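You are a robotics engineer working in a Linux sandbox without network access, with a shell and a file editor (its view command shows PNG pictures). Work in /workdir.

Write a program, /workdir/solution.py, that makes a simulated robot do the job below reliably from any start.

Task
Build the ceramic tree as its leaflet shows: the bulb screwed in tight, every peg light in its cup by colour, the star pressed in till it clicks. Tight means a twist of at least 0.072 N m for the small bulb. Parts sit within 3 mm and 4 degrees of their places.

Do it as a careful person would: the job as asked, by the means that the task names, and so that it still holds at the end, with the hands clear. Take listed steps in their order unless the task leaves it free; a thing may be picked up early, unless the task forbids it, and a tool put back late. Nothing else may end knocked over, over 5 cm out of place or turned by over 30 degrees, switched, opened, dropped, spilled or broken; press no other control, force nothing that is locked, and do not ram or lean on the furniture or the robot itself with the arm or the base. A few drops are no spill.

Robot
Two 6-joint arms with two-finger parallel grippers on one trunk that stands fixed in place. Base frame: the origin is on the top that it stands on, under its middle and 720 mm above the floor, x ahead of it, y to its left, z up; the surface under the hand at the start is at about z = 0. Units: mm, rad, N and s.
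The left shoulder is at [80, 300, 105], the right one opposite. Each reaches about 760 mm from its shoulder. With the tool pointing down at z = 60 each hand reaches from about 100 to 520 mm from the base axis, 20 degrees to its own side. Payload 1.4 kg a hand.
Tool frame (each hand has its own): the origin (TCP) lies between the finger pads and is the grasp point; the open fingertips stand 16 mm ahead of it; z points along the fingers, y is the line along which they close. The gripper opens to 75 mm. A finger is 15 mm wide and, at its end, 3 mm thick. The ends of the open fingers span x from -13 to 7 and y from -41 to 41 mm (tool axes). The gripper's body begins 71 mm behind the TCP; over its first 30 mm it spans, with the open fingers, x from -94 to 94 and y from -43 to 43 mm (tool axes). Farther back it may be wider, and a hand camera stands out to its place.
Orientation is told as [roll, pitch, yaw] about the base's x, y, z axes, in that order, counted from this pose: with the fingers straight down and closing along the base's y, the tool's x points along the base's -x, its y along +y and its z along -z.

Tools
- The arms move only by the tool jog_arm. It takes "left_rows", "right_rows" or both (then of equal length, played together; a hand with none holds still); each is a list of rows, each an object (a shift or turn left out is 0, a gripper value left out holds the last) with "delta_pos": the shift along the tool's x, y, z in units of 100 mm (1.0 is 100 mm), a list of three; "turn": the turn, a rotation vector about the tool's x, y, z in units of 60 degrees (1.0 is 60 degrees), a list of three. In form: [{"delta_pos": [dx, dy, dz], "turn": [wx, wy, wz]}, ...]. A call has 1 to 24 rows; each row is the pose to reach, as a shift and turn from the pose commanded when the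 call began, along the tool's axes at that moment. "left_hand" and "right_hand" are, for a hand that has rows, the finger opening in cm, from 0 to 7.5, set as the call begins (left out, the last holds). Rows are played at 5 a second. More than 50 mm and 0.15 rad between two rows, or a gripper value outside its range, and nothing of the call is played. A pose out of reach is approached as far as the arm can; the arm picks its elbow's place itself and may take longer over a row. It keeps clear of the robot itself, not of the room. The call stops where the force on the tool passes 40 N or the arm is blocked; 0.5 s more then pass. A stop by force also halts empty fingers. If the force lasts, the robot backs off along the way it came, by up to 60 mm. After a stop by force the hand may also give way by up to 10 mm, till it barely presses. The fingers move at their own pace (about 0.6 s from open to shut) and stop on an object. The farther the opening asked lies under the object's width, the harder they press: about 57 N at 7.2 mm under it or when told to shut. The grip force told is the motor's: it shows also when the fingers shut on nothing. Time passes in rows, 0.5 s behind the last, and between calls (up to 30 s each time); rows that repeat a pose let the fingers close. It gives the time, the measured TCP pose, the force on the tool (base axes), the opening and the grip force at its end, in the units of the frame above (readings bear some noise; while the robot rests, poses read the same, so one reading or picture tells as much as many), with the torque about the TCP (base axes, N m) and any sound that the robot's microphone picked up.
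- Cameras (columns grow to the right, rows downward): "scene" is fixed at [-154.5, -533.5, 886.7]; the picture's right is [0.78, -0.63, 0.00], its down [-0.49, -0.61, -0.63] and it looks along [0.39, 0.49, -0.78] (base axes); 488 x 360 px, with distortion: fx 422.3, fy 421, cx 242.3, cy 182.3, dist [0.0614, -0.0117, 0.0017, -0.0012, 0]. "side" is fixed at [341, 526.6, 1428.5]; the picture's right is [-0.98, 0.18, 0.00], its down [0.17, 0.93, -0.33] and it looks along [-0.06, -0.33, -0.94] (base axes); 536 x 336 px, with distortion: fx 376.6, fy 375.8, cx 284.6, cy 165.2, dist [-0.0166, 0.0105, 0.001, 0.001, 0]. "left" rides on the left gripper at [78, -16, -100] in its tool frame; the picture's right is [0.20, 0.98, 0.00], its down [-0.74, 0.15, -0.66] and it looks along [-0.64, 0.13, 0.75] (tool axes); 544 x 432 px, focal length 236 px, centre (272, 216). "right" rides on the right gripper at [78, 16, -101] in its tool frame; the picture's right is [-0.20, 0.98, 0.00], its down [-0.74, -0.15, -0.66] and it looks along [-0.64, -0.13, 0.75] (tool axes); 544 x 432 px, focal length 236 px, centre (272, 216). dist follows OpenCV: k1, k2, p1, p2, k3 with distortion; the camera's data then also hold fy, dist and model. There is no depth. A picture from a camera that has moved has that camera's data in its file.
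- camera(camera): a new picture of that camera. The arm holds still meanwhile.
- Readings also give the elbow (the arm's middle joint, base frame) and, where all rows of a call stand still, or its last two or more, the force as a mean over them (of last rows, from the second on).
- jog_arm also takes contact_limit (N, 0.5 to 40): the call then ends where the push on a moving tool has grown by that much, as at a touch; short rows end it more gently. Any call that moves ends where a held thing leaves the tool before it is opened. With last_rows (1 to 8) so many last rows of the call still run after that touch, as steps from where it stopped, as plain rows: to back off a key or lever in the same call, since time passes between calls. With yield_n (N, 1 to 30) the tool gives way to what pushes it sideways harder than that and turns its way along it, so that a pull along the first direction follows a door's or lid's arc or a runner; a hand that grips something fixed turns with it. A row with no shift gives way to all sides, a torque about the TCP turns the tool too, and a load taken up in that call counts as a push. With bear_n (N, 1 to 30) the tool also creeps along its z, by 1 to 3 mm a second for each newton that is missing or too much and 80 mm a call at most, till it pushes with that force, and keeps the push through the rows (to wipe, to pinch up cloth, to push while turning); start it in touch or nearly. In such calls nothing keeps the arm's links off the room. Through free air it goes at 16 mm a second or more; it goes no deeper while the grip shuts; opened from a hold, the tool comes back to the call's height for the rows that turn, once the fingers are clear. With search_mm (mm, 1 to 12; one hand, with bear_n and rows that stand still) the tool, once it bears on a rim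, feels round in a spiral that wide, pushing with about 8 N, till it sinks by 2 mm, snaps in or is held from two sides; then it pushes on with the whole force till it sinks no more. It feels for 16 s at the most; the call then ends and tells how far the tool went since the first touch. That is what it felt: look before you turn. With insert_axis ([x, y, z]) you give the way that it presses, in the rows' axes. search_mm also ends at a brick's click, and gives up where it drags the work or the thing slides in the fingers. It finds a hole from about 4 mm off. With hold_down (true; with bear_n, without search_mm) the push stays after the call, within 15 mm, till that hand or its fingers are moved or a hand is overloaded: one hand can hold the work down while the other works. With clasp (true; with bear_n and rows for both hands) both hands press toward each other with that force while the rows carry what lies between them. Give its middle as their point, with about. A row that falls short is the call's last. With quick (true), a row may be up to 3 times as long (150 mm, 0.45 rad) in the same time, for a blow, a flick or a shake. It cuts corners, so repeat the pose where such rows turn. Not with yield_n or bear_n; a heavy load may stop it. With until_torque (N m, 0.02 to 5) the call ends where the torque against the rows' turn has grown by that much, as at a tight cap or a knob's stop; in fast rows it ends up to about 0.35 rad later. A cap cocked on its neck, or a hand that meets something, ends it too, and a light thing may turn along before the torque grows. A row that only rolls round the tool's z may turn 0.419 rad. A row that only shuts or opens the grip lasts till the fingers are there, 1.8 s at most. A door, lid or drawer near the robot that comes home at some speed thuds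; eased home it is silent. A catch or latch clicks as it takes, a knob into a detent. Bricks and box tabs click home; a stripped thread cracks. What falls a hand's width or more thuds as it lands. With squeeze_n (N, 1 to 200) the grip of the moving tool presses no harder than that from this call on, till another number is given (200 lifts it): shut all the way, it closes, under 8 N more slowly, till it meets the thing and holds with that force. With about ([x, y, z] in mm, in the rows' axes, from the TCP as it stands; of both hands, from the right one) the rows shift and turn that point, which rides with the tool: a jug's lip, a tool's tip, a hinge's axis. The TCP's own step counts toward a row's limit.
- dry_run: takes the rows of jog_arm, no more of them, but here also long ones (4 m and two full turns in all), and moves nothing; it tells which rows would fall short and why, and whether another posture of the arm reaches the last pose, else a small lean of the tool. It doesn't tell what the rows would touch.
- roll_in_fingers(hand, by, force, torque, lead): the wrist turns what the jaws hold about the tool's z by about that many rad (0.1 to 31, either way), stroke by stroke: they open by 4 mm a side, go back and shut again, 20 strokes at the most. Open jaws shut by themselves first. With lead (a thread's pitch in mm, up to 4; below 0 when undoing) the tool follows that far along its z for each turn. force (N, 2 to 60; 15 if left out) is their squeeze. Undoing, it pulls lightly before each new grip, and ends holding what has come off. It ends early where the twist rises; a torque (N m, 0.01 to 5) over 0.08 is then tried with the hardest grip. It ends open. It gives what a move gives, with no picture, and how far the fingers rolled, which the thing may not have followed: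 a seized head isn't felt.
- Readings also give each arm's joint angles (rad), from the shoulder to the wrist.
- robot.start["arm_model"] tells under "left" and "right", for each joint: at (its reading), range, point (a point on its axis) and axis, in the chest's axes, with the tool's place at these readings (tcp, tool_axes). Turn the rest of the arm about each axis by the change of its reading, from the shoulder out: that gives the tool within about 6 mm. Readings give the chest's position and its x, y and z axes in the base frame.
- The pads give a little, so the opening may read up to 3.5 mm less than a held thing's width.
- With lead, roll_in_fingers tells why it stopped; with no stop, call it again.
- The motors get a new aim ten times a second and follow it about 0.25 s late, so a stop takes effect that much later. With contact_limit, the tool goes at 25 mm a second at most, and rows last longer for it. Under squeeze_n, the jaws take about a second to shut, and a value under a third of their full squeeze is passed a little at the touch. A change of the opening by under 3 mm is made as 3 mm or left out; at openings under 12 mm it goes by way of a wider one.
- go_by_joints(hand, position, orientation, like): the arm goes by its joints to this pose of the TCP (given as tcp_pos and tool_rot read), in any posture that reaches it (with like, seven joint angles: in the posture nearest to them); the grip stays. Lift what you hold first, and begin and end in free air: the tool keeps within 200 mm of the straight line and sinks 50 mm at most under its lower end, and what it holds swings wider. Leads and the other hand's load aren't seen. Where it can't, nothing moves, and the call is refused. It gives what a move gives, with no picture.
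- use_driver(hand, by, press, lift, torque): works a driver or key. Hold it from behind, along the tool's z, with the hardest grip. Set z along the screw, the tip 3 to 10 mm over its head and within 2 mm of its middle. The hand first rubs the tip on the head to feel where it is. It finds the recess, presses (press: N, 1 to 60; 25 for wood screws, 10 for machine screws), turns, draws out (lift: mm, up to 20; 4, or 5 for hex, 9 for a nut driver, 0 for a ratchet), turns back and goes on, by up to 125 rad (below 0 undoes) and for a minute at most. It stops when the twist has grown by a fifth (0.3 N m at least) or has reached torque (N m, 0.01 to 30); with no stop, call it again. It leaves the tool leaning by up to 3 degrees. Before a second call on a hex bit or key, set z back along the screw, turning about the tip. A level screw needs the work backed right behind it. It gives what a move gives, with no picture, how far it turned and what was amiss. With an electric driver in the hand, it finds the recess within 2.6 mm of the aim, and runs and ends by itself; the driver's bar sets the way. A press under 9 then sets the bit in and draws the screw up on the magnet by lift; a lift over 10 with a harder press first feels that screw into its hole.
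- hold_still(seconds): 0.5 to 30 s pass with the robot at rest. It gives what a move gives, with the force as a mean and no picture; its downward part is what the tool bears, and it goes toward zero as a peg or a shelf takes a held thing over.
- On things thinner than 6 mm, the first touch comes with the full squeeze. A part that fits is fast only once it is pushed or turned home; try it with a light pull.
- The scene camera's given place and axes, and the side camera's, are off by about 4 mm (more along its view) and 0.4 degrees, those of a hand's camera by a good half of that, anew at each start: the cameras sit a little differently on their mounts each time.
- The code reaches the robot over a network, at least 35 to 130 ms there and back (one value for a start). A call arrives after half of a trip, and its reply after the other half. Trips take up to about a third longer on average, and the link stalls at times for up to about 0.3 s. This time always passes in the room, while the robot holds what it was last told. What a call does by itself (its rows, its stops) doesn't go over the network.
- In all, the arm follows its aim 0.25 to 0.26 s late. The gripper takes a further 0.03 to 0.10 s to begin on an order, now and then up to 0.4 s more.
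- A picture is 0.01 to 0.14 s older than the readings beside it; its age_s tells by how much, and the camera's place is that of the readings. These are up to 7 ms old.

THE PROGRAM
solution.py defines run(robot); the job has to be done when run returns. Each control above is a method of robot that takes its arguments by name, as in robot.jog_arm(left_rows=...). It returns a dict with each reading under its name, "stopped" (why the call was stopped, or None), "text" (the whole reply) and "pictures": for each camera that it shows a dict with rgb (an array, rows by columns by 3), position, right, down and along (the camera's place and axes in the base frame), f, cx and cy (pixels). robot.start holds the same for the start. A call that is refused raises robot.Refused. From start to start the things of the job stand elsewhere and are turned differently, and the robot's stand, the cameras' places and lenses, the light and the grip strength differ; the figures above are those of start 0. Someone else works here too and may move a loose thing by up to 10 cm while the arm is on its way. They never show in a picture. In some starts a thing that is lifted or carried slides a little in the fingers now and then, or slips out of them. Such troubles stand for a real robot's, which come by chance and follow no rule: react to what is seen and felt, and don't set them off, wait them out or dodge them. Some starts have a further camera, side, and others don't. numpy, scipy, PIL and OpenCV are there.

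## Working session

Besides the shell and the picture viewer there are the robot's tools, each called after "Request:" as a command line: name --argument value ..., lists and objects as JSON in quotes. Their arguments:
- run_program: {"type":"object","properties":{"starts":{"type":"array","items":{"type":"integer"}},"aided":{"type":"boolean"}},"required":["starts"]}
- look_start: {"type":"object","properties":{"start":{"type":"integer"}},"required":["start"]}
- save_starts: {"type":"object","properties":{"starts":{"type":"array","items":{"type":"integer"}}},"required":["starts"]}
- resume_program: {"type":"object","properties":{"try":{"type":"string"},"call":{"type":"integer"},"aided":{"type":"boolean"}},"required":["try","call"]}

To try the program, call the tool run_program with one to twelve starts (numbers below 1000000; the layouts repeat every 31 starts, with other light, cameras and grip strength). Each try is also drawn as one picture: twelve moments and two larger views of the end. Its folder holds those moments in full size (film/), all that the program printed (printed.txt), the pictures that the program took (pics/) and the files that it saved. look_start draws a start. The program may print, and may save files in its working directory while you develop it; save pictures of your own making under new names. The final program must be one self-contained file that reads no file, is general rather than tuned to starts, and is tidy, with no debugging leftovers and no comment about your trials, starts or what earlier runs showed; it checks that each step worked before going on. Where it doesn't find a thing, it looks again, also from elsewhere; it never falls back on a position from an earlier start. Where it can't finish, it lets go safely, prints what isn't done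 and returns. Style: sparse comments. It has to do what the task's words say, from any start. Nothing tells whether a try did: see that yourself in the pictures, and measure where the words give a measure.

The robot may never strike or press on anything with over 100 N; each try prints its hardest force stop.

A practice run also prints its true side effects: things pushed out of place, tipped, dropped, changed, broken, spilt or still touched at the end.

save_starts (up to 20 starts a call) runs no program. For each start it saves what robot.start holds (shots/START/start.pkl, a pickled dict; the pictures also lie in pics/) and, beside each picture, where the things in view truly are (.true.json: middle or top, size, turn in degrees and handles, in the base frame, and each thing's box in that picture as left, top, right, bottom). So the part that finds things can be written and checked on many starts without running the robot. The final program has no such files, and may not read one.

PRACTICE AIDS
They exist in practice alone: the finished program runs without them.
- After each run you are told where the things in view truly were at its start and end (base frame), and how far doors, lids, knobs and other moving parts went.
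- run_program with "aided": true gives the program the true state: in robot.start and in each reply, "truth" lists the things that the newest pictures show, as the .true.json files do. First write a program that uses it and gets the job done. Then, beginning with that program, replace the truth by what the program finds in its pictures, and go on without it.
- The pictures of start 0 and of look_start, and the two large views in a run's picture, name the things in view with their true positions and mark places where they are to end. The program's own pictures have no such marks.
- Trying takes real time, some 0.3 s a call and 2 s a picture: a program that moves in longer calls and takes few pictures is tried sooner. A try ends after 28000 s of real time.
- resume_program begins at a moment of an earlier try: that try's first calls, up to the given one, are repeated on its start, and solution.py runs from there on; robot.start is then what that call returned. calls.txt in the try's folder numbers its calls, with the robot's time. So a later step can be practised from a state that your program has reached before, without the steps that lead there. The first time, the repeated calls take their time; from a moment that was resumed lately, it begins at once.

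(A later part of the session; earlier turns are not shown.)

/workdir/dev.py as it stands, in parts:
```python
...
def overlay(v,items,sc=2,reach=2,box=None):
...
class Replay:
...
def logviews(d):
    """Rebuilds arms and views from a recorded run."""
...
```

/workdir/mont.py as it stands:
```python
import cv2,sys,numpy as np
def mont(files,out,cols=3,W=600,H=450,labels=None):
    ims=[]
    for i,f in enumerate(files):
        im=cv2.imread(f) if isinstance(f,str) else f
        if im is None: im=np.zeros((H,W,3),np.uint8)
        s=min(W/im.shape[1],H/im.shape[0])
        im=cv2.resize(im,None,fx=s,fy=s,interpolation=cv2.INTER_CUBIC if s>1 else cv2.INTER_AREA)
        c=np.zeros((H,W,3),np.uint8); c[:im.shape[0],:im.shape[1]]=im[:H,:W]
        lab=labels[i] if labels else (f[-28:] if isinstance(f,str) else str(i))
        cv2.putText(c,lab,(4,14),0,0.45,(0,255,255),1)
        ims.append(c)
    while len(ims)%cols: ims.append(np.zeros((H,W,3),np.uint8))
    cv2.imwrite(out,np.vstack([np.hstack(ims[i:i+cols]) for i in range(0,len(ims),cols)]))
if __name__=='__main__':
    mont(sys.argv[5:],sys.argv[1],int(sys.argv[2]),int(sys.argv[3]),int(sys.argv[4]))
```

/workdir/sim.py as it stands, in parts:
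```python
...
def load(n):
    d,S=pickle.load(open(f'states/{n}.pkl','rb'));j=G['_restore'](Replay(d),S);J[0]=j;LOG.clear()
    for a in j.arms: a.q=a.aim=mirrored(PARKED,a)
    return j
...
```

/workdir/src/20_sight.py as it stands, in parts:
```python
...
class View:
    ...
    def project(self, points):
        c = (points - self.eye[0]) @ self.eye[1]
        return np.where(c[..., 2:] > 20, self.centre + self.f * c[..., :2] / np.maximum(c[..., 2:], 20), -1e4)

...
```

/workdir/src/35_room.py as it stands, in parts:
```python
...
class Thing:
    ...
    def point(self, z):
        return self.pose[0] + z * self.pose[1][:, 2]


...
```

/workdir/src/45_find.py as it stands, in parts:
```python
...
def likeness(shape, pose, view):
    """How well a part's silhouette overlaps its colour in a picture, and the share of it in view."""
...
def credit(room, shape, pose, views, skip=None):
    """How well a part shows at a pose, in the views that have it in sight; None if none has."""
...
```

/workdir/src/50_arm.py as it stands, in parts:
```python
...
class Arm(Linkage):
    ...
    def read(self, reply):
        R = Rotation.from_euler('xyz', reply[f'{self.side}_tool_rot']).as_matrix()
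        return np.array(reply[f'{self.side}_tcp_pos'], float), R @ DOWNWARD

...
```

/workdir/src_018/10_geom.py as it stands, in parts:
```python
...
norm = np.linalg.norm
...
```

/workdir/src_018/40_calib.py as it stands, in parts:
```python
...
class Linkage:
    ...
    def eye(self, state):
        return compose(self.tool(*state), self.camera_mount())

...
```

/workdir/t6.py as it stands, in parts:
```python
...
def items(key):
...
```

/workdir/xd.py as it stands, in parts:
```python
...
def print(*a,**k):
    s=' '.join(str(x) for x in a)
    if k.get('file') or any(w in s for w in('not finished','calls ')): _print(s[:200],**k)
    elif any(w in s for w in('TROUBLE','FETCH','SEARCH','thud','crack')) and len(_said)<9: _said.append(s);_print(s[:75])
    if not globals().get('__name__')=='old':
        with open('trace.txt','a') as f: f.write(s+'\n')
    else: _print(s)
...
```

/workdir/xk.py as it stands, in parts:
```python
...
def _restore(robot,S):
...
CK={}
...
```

View /workdir/v/a.png

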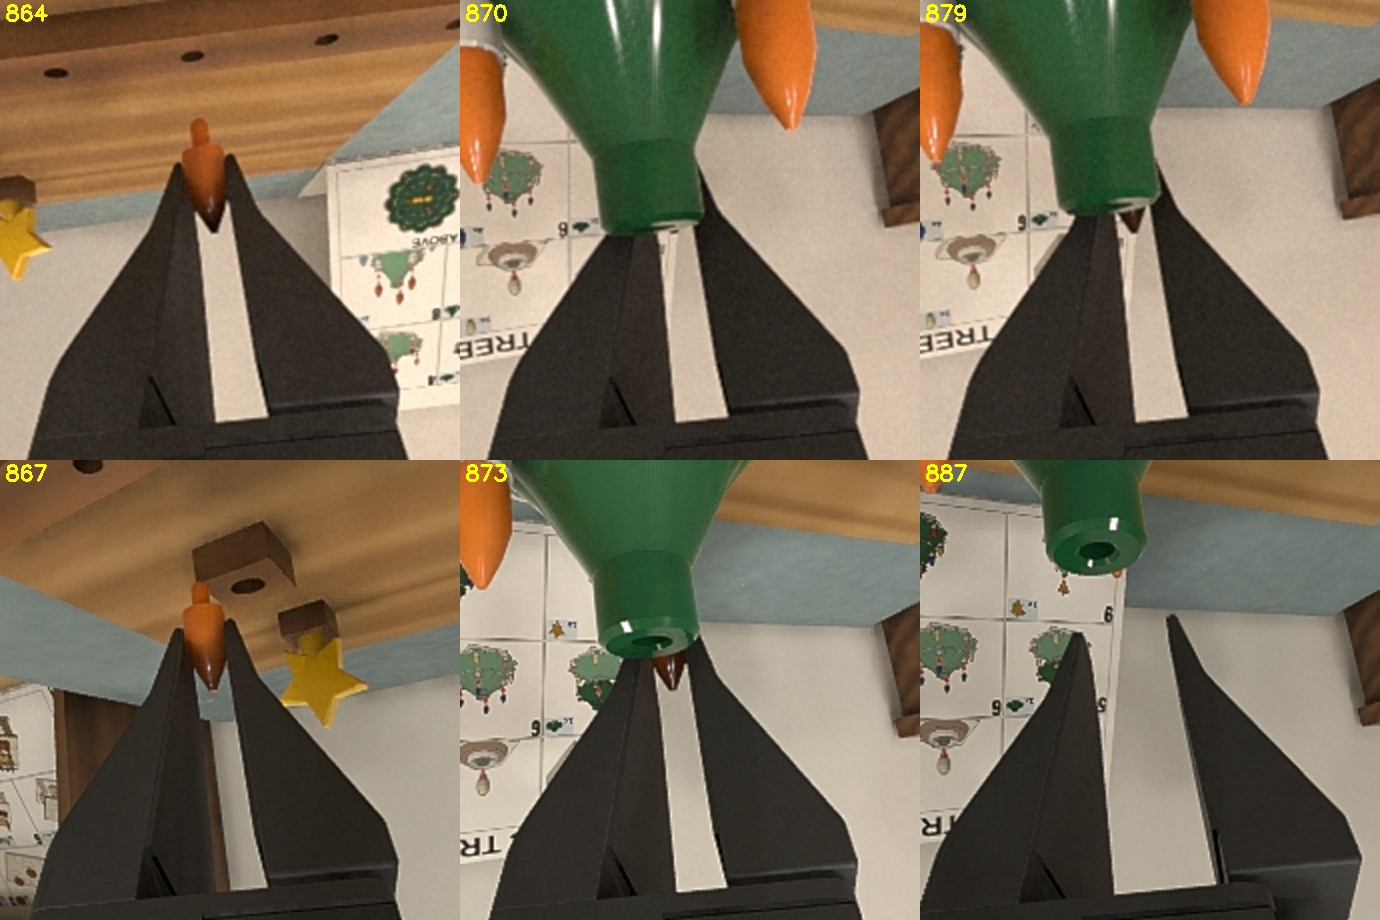

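```bash
cd /workdir && export OMP_NUM_THREADS=1 OPENBLAS_NUM_THREADS=1; cat > t39.py <<'E'
from dev import *
G=globals();exec(open('xk.py').read().split('CK={}')[0],G)
d=sys.argv[1];CK=pickle.load(open(d+'/ckpt.pkl','rb'));prev=None
for c,S in sorted(CK.items()):
    cur={(p[0][:3],tuple(p[1][0].round(-1)[:2].astype(int).tolist()),p[3]) for p in S['parts'] if p[2]!='built'}
    if prev is not None:
        new=cur-prev
        if new: print(c,'new',new,'gone',prev-cur)
    prev=cur
E
for n in 9 11 36 47 48 49; do echo == $n; python3 t39.py runs/018_start$n | cut -c1-200 | head -12; done
```

```text
== 9
81 new {('bul', (170, -80), np.False_)} gone set()
121 new {('bul', (320, -80), np.False_)} gone set()
146 new {('bul', (190, -100), np.False_)} gone set()
745 new {('blu', (200, -100), False)} gone {('blu', (160, 180), np.False_)}
858 new {('ora', (260, 340), np.True_)} gone {('ora', (260, 340), np.False_)}
1029 new {('ora', (10, -680), False)} gone {('ora', (260, 340), np.True_)}
== 11
83 new {('blu', (270, 470), np.True_), ('red', (280, 510), np.True_)} gone {('blu', (270, 470), False), ('red', (280, 510), False)}
220 new {('blu', (270, 470), np.False_), ('red', (280, 510), np.False_)} gone {('blu', (270, 470), np.True_), ('red', (270, 390), np.False_), ('red', (280, 510), np.True_)}
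284 new {('red', (450, 260), np.False_)} gone {('red', (180, 320), np.False_)}
288 new {('red', (440, 300), np.False_)} gone {('red', (450, 260), np.False_)}
292 new {('red', (460, 270), np.False_)} gone {('red', (440, 300), np.False_)}
319 new {('red', (310, -60), np.False_)} gone set()
439 new {('sma', (470, -70), False)} gone {('sma', (420, 20), np.False_), ('yel', (280, -180), np.False_)}
450 new {('ora', (120, -380), np.True_), ('yel', (290, -20), np.False_)} gone {('ora', (120, -380), False)}
554 new {('med', (300, 180), np.False_)} gone set()
635 new {('blu', (260, -270), np.True_)} gone {('blu', (260, -270), np.False_)}
673 new {('blu', (260, -270), np.False_)} gone {('blu', (260, -270), np.True_), ('blu', (260, -150), np.False_)}
693 new {('sma', (470, -70), np.True_)} gone {('sma', (470, -70), np.False_)}
== 36
198 new {('red', (270, 410), np.False_)} gone set()
366 new {('red', (250, 520), np.False_)} gone {('red', (260, 490), np.False_)}
== 47
74 new {('bul', (260, -50), np.False_)} gone set()
213 new {('red', (210, 420), np.False_)} gone set()
387 new {('yel', (240, 180), np.False_)} gone set()
567 new {('sma', (380, 170), np.True_)} gone {('sma', (380, 170), np.False_)}
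596 new {('sma', (380, 170), np.False_)} gone {('sma', (380, 170), np.True_)}
691 new {('blu', (240, -90), np.False_)} gone {('blu', (140, 240), np.False_)}
== 48
== 49
83 new {('bul', (210, -70), np.False_)} gone set()
86 new {('bul', (200, -20), np.False_)} gone {('bul', (210, -70), np.False_)}
90 new {('bul', (200, -60), np.False_)} gone {('bul', (200, -20), np.False_)}
239 new {('red', (280, 270), np.False_)} gone set()
358 new {('sma', (460, 90), np.True_)} gone {('sma', (460, 90), np.False_)}
392 new {('sma', (460, 90), np.False_)} gone {('sma', (460, 90), np.True_)}
580 new {('med', (300, 140), np.False_)} gone set()
976 new {('sta', (420, -350), np.False_)} gone set()
```

```bash
cd /workdir && export OMP_NUM_THREADS=1 OPENBLAS_NUM_THREADS=1; cat > t40.py <<'E'
from dev import *
G=globals();exec(open('xk.py').read().split('CK={}')[0],G)
ims=[]
for n,cs in((9,[858]),(11,[83,450,635,693]),(47,[567]),(49,[358])):
    d=f'runs/018_start{n}';CK=pickle.load(open(d+'/ckpt.pkl','rb'));arms,V=logviews(d);keys=sorted(CK)
    for c in cs:
        j=_restore(Replay(d),CK[c]);lo=keys[keys.index(c)-2] if keys.index(c)>1 else 52
        for a,b in zip(arms,j.arms): a.errors=b.errors
        for p in j.room.parts:
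            if p.lost:
                for v in V:
                    if lo<=v.call<=c:
                        v.eye=v.arm.eye(v.state);cr=credit(j.room,p.shape,p.pose,[v],p)
                        if cr is not None and cr<.3:
                            m=p.point(p.shape.middle);print(n,v.call,p.shape.name,round(cr,2),np.round(likeness(p.shape,p.pose,v),2),'dist',round(norm(m-v.eye[0])),v.project(m).round())
                            ims.append(overlay(v,[(p.shape,p.pose)],3,2,(m,45)))
    del V
ims+=[ims[0]*0]*(-len(ims)%5);cv2.imwrite('v/a.png',np.vstack([np.hstack(ims[i:i+5]) for i in range(0,len(ims),5)]))
E
python3 t40.py
```

```text
9 858 orange peg light 0.15 [0.15 1.  ] dist 467 [301. 166.]
11 63 red peg light 0.15 [0.15 1.  ] dist 459 [371. 204.]
11 83 red peg light 0.1 [0.1 1. ] dist 460 [368. 197.]
11 63 blue peg light 0.27 [0.27 1.  ] dist 421 [368. 198.]
11 83 blue peg light 0.25 [0.25 1.  ] dist 422 [365. 191.]
11 441 orange peg light 0.05 [0.05 0.9 ] dist 444 [ 80. 327.]
11 443 orange peg light 0.06 [0.06 0.89] dist 439 [ 72. 344.]
11 450 orange peg light 0.06 [0.06 0.84] dist 447 [ 85. 323.]
11 621 blue peg light 0.26 [0.26 1.  ] dist 531 [102. 229.]
11 623 blue peg light 0.29 [0.29 1.  ] dist 523 [102. 235.]
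11 635 blue peg light 0.25 [0.25 1.  ] dist 529 [106. 229.]
11 667 orange peg light 0.06 [0.06 0.99] dist 370 [161. 224.]
11 673 orange peg light 0.04 [0.04 0.99] dist 371 [161. 228.]
11 677 small tier 0.12 [0.57 0.4 ] dist 517 [257. 231.]
11 680 small tier 0.18 [0.58 0.41] dist 509 [255. 241.]
11 693 small tier 0.24 [0.54 0.77] dist 515 [255. 237.]
47 567 small tier 0.27 [0.45 0.93] dist 344 [228. 165.]
```

View /workdir/v/a.png

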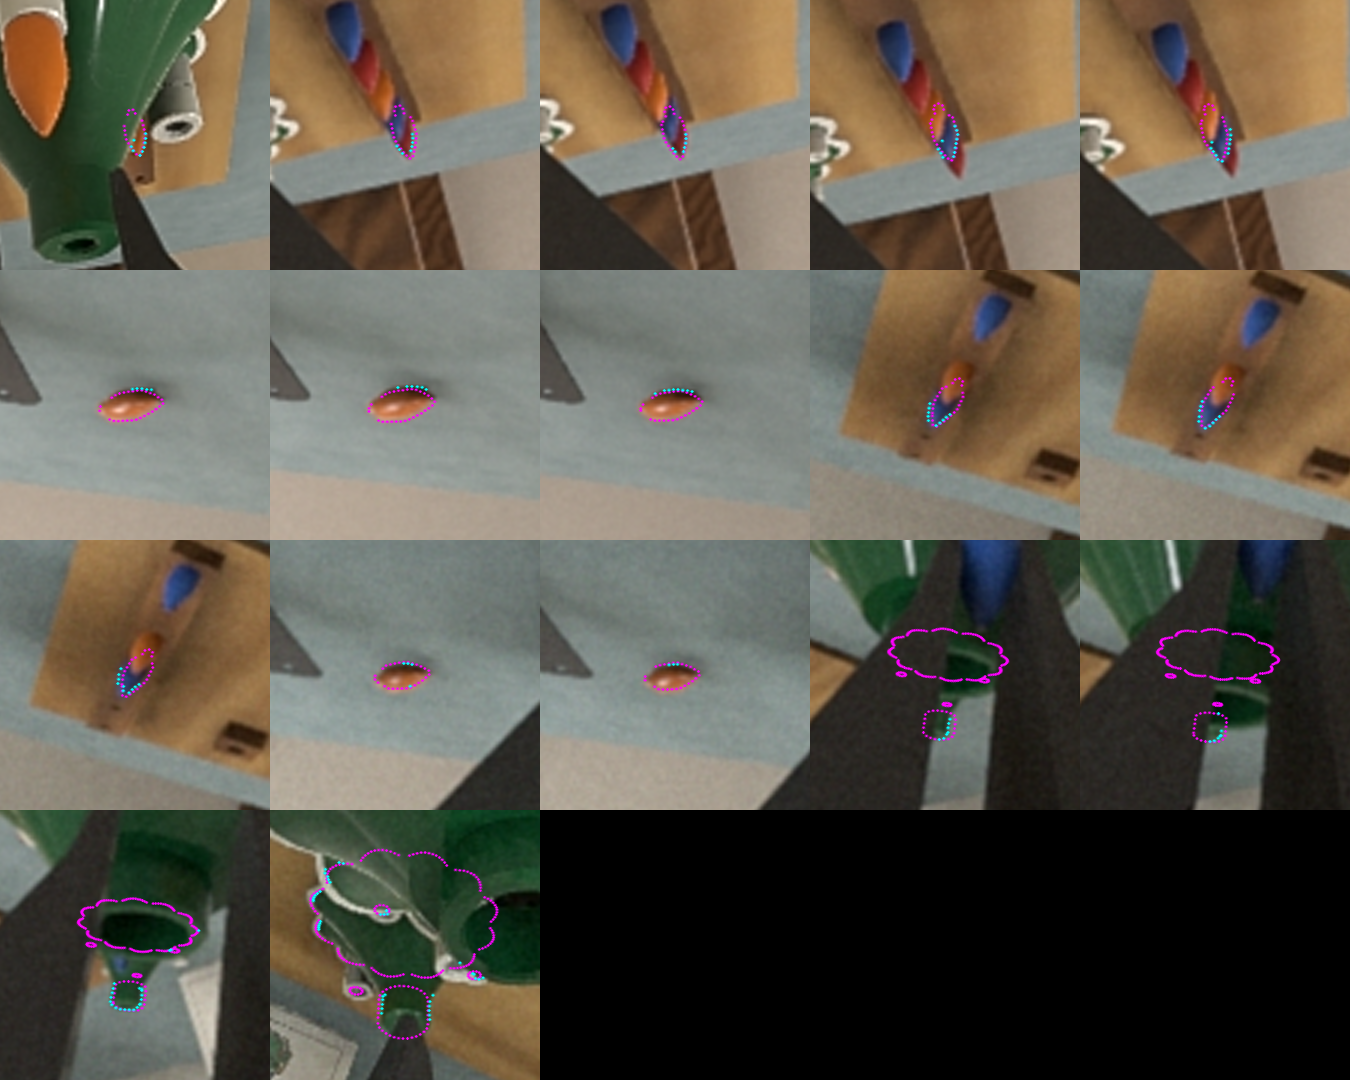

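```bash
cd /workdir; wc -l src/*.py; cat src/10_geom.py src/20_sight.py
```

```text
  173 src/10_geom.py
  154 src/20_sight.py
  195 src/30_shapes.py
  144 src/35_room.py
  106 src/40_calib.py
  156 src/45_find.py
  161 src/50_arm.py
  198 src/55_plan.py
  546 src/70_job.py
 1833 total
"""Builds the ceramic tree: bulb, three tiers with their peg lights, star.

Lengths are in mm, angles in rad. A pose is a pair (position, rotation matrix).
"""
import contextlib
import copy
import itertools

import cv2
import numpy as np
from scipy.optimize import linear_sum_assignment
from scipy.sparse.csgraph import dijkstra
from scipy.spatial.transform import Rotation

EX, EY, UP = np.eye(3)
DOWNWARD = np.diag([-1.0, 1.0, -1.0])
rad = np.radians
norm = np.linalg.norm


class Trouble(Exception):
    """A step didn't work out."""


# ---------------------------------------------------------------- geometry

def unit(v):
    return v / (norm(v, axis=-1, keepdims=True) + 1e-12)


def wrap(a, period=2 * np.pi):
    return (a + period / 2) % period - period / 2


def rot(w):
    return Rotation.from_rotvec(w).as_matrix()


def rotvec(R):
    return Rotation.from_matrix(R).as_rotvec()


def spin(axis, a):
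    """Rotations about a coordinate axis, for any array of angles."""
    a = np.asarray(a, float)
    i, j = (axis + 1) % 3, (axis + 2) % 3
    R = np.zeros(a.shape + (3, 3))
    R[..., axis, axis] = 1
    R[..., i, i] = R[..., j, j] = np.cos(a)
    R[..., j, i] = np.sin(a)
    R[..., i, j] = -R[..., j, i]
    return R


def apply(R, v):
    return (R @ np.asarray(v, float)[..., None])[..., 0]


def compose(a, b):
    return a[0] + apply(a[1], b[0]), a[1] @ b[1]


def invert(a):
    Rt = np.swapaxes(a[1], -1, -2)
    return -apply(Rt, a[0]), Rt


def shifted(pose, d):
    return pose[0] + d, pose[1]


def nudged(pose, twist):
    return pose[0] + twist[:3], rot(twist[3:]) @ pose[1]


def gap(a, b):
    """The twist that takes pose b to pose a."""
    return np.r_[a[0] - b[0], rotvec(a[1] @ b[1].T)]


def carry(d):
    """Maps a twist about one point to the same twist about a point d away."""
    A = np.eye(6)
    A[:3, 3:] = np.cross(np.eye(3), d).T
    return A


def standing(p, yaw=0.0):
    return np.array(p, float), spin(2, yaw)


def pointing(axis):
    """A frame whose z is the given axis and whose y is level."""
    return spin(2, np.arctan2(axis[1], axis[0])) @ spin(1, np.arccos(np.clip(axis[2], -1, 1)))


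def yaw_of(R):
    return np.arctan2(R[1, 0] - R[0, 1], R[0, 0] + R[1, 1])


def angle(a, b=UP):
    return np.arccos(np.clip(a @ b, -1, 1))


def heading(a):
    return np.stack([np.cos(a), np.sin(a), 0 * np.asarray(a)], -1)


# ---------------------------------------------------------------- kinematics

LINKS = np.array([[20, 0, 0], [0, 0, 264], [-60, 0, 245], [0, 0, 74], [0, 0, 0], [44, 0, 166.3]])
AXES = (2, 1, 1, 1, 0, 2)
LOWEST = np.array([-2.2, -1.535, 0.4, -1.535, -1.535, -2.059])
HIGHEST = np.array([2.2, 2.059, 3.054, 1.535, 1.535, 2.059])


def chain(base, q):
    """The points of the six joints and the TCP, and the six link frames."""
    points, frames, R = [base + 0 * q[..., :3]], [], np.eye(3)
    for j in range(6):
        R = R @ spin(AXES[j], q[..., j])
        frames.append(R)
        points.append(points[-1] + R @ LINKS[j])
    return points, frames


def forward(base, q):
    points, frames = chain(base, q)
    return points[6], frames[5]


def jacobian(base, q):
    points, frames = chain(base, q)
    axes = np.array([R[:, a] for R, a in zip(frames, AXES)])
    return np.vstack([np.cross(axes, points[6] - np.array(points[:6])).T, axes.T])


def inverse(base, pose):
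    """Elbow-up joint angles; nan where the pose is too far."""
    wrist = pose[0] - pose[1] @ LINKS[5] - base
    swing = np.arctan2(wrist[..., 1], wrist[..., 0])
    M = spin(2, -swing) @ pose[1]
    pitch = np.arctan2(M[..., 0, 2], M[..., 2, 2]) % (2 * np.pi)
    r = np.hypot(wrist[..., 0], wrist[..., 1]) - LINKS[0, 0] - LINKS[3, 2] * np.sin(pitch)
    z = wrist[..., 2] - LINKS[3, 2] * np.cos(pitch)
    upper, fore = norm(LINKS[1]), norm(LINKS[2])
    c = (r * r + z * z - upper ** 2 - fore ** 2) / (2 * upper * fore)
    bend = np.arccos(np.where(np.abs(c) <= 1, c, np.nan))
    shoulder = np.arctan2(r, z) - np.arctan2(fore * np.sin(bend), upper + fore * np.cos(bend))
    elbow = bend - np.arctan2(LINKS[2, 0], LINKS[2, 2])
    return np.stack([swing, shoulder, elbow, pitch - shoulder - elbow,
                     -np.arcsin(np.clip(M[..., 1, 2], -1, 1)), np.arctan2(M[..., 1, 0], M[..., 1, 1])], -1)


def leeway(q):
    """How far the joints are from their ends; -1 where there is no solution."""
    return np.nan_to_num(np.minimum(q - LOWEST, HIGHEST - q).min(-1), nan=-1.0)


def weight_torque(base, q):
    """The torque (N m) that the arm's own weight puts on each joint."""
    P, frames = chain(base, q)
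    masses = (0, 1.4, 1.0, 0.45, 0.4, 0.8)
    middles = [P[1], (P[1] + P[2]) / 2, (P[2] + P[3]) / 2, (P[3] + P[4]) / 2,
               P[4] + 20 * frames[4][..., 2], P[6] - frames[5] @ np.array([30.0, 0, 95])]
    torques = []
    for j in range(6):
        lever = sum(m * (c - P[j]) for m, c in zip(masses[j:], middles[j:])) * 9.81e-3
        axis = frames[j][..., AXES[j]]
        torques.append(axis[..., 1] * lever[..., 0] - axis[..., 0] * lever[..., 1])
    return np.stack(torques, -1)


# ---------------------------------------------------------------- pictures

WOOD, TABLE, PALE, CREAM, GREY, DARK, DIM, GREEN, RED, ORANGE, RUST, YELLOW, BLUE, SEEN = (1 << k for k in range(14))
EDGE_NOISE = 0.5


def classify(rgb, gripper):
    """Colour classes as bits. The gripper's grey is the reference for cast and brightness."""
    r, g, b = np.moveaxis(np.log(cv2.GaussianBlur(rgb, (0, 0), 0.7) + 4) - np.log(gripper + 4), -1, 0)
    warm, green, light = r - b, g - (r + b) / 2, (r + g + b) / 3
    hue, yellow = green - 0.33 * warm, g - b
    classes = {
        WOOD: (warm > 0.33) & (warm < 0.9) & (green > -0.1) & (green < 0.17),
        TABLE: (warm < -0.04) & (warm > -0.4) & (abs(green - 0.04) < 0.08) & (light > 0.1),
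        PALE: (abs(warm - 0.13) < 0.22) & (abs(green - 0.03) < 0.12) & (light > 0.65),
        CREAM: (abs(yellow - 0.16) < 0.11) & (green + 0.2 * yellow > 0.048) & (abs(green - 0.075) < 0.05) & (light > -0.2),
        GREY: (abs(warm) < 0.3) & (abs(green) < 0.12) & (light <= 0.65),
        DARK: (light < 0.45) & (abs(warm) < 0.3) & (abs(green) < 0.15),
        DIM: light < -0.05,
        GREEN: (green > 0.2) & (warm < 0.45) & (warm > -0.7),
        RED: (warm > 0.6) & (green < -0.19),
        ORANGE: (warm > 0.98) & (green > -0.15) & (hue < -0.17) & (light > -0.2),
        RUST: (warm > 0.95) & (green > -0.3) & (hue < -0.17) & (light <= -0.2),
        YELLOW: (warm > 0.75) & (green > 0.2) & (hue > -0.12),
        BLUE: (warm < -0.45) & (green < 0.15),
    }
    return sum(bit * mask.astype('u2') for bit, mask in classes.items()) | SEEN


def sample(image, pixels, how=cv2.INTER_NEAREST):
    return cv2.remap(image, np.clip(pixels, -9, 9999).astype('f4'), None, how)


def curve(points, inside, outside, size=np.inf):
    """Edge rows (point, tangent, colours, size) of a loop that runs anticlockwise as it is seen."""
    tangents = unit(np.roll(points, -1, 0) - np.roll(points, 1, 0))
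    return np.c_[points, tangents, np.tile([inside, outside, size], (len(points), 1))]


def circle(radius, z, count, middle=(0, 0, 0)):
    return radius * heading(np.arange(count) * 2 * np.pi / count) + z * UP + middle


def gripper_pieces(opening):
    """Corners of the two fingers and the body, in the tool's frame."""
    sections = ((16, -6, 3), (0, -20, 6), (-20, -40, 11), (-40, -65, 20), (-56, -94, 32))
    finger = np.array([(x, opening / 2 + y, z) for z, back, thick in sections for x in (back, 6) for y in (0, thick)])
    return finger, finger * [1, -1, 1], np.array(list(itertools.product((-94, 8), (-46, 46), (-55, -115))))


class View:
    """A hand camera's picture, and the arm's state when it was taken."""

    def __init__(self, picture, arm, state):
        self.rgb = picture['rgb'].astype('f4')
        self.classes = classify(self.rgb, arm.grey)
        self.f, self.centre = picture['f'], (np.array(self.classes.shape[::-1]) - 1) / 2
        self.arm, self.state, self.opening = arm, state, arm.width
        self.hide(gripper_pieces(self.opening))
        self.eye = arm.eye(state)

    def hide(self, pieces):
        self.eye, region = self.arm.camera_mount(), np.zeros(self.classes.shape, 'u1')
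        for piece in pieces:
            cv2.fillConvexPoly(region, cv2.convexHull(self.project(piece).astype('i4')), 1)
        grey = cv2.dilate(region, np.ones((15, 15))) & (self.classes & (GREY | DARK) > 0)
        grey = cv2.morphologyEx(grey, cv2.MORPH_OPEN, np.ones((3, 3))) | cv2.erode(region, np.ones((25, 25)))
        self.labels = np.where(cv2.dilate(grey, np.ones((3, 3))) > 0, 0, self.classes)

    def from_tool(self):
        """The picture in the tool's frame, with the finger behind a held part as mere background."""
        view, pieces = copy.copy(self), gripper_pieces(self.opening)
        view.hide([pieces[self.arm.sign > 0], pieces[2]])
        return view

    def project(self, points):
        c = (points - self.eye[0]) @ self.eye[1]
        return np.where(c[..., 2:] > 20, self.centre + self.f * c[..., :2] / np.maximum(c[..., 2:], 20), -1e4)

    def ground(self, pixel, z):
        """Where a pixel's ray meets a level plane."""
        ray = self.eye[1] @ np.r_[(pixel - self.centre) / self.f, 1]
        return self.eye[0] + ray * (z - self.eye[0][2]) / min(ray[2], -1e-3)

    def colours(self, points):
        return sample(self.labels, self.project(points))

    def match(self, edges, pose, reach):
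        """Pairs edge rows with the picture's edges within reach (px) that part the right colours."""
        points = pose[0] + edges[:, :3] @ pose[1].T
        pixels = self.project(points)
        keep = (abs(pixels - self.centre) < self.centre + reach - 4).all(1)
        keep &= edges[:, 8] * self.f > reach * norm(points - self.eye[0], axis=1)
        if not keep.any():
            return np.zeros((0, 7))
        edges, points, pixels = edges[keep], points[keep], pixels[keep]
        along = unit(self.project(points + 0.1 * edges[:, 3:6] @ pose[1].T) - pixels)
        out = along[:, ::-1] * [-1, 1]
        steps = np.arange(-reach - 3, reach + 3.1, 0.5)
        lines = pixels[:, None] + steps[:, None] * out[:, None]
        rgb = sum(sample(self.rgb, lines + k * along[:, None], cv2.INTER_CUBIC) for k in (-0.6, 0.6)) / 2
        slope = norm(rgb[:, 3:-7] + rgb[:, 4:-6] - rgb[:, 6:-4] - rgb[:, 7:-3], axis=2) / 3
        before, at, after = slope[:, :-2], slope[:, 1:-1], slope[:, 2:]
        labels = sample(self.labels, lines)
        inside, outside = (labels & edges[:, k:k + 1].astype('u2') > 0 for k in (6, 7))
        outside &= ~inside
        good = (at >= before) & (at > after) & (at > 4) & (labels[:, :-12] & labels[:, 12:] & SEEN > 0)
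        good &= (inside[:, 3:-9] | inside[:, 1:-11]) & (outside[:, 9:-3] | outside[:, 11:-1])
        best = (good * at / (1 + (steps[6:-6] / reach) ** 2)).argmax(1)
        pick = np.arange(len(best)), best
        peak = (before[pick] - after[pick]) / np.minimum(before[pick] - 2 * at[pick] + after[pick], -1e-6)
        found = pixels + (steps[6:-6][best] + peak / 4)[:, None] * out
        return np.c_[edges[:, :3], (found - self.centre) / self.f, out][good[pick]]

    def misses(self, pairs, pose):
        """Each pair's miss in px, and its slopes by a twist of the pose."""
        levers, out = pairs[:, :3] @ pose[1].T, pairs[:, 5:]
        c = (pose[0] + levers - self.eye[0]) @ self.eye[1]
        flat = c[:, :2] / c[:, 2:]
        slopes = (np.c_[out, -(out * flat).sum(1)] * self.f / c[:, 2:]) @ self.eye[1].T
        return self.f * ((flat - pairs[:, 3:5]) * out).sum(1), np.c_[slopes, np.cross(levers, slopes)]

    def equations(self, pairs, pose, tolerance):
        miss, J = self.misses(pairs, pose)
        weights = 1 / ((1 + (miss / tolerance) ** 2) * EDGE_NOISE) ** 2
        return J.T @ (J * weights[:, None]), J.T @ (weights * miss)


def tolerances(reach):
    return [max(0.45, reach / k) for k in (1.5, 3, 5)]


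def fit(shape, guess, views, doubt, reaches=(5, 3, 2)):
    """Refines a pose by the shape's edges. The columns of doubt are the twists that it may be off by."""
    prior, pose = np.linalg.inv(doubt @ doubt.T), guess
    for reach in reaches:
        found = [(view, view.match(shape.edges(view, pose), pose, reach)) for view in views]
        for tolerance in tolerances(reach):
            H, g = prior, prior @ gap(pose, guess)
            for view, pairs in found:
                Hk, gk = view.equations(pairs, pose, tolerance)
                H, g = H + Hk, g + gk
            pose = nudged(pose, -np.linalg.solve(H, g))
    return pose


def agreement(shape, pose, view, slack=1.0):
    """How many of the shape's edge points show where they should, and how many are in view."""
    edges = shape.edges(view, pose)
    miss = view.misses(view.match(edges, pose, 2), pose)[0]
    visible = view.colours(pose[0] + edges[None, :, :3] @ pose[1].T) > 0 if len(edges) else 0
    return np.array([np.sum(abs(miss) < slack), np.sum(visible)])
```

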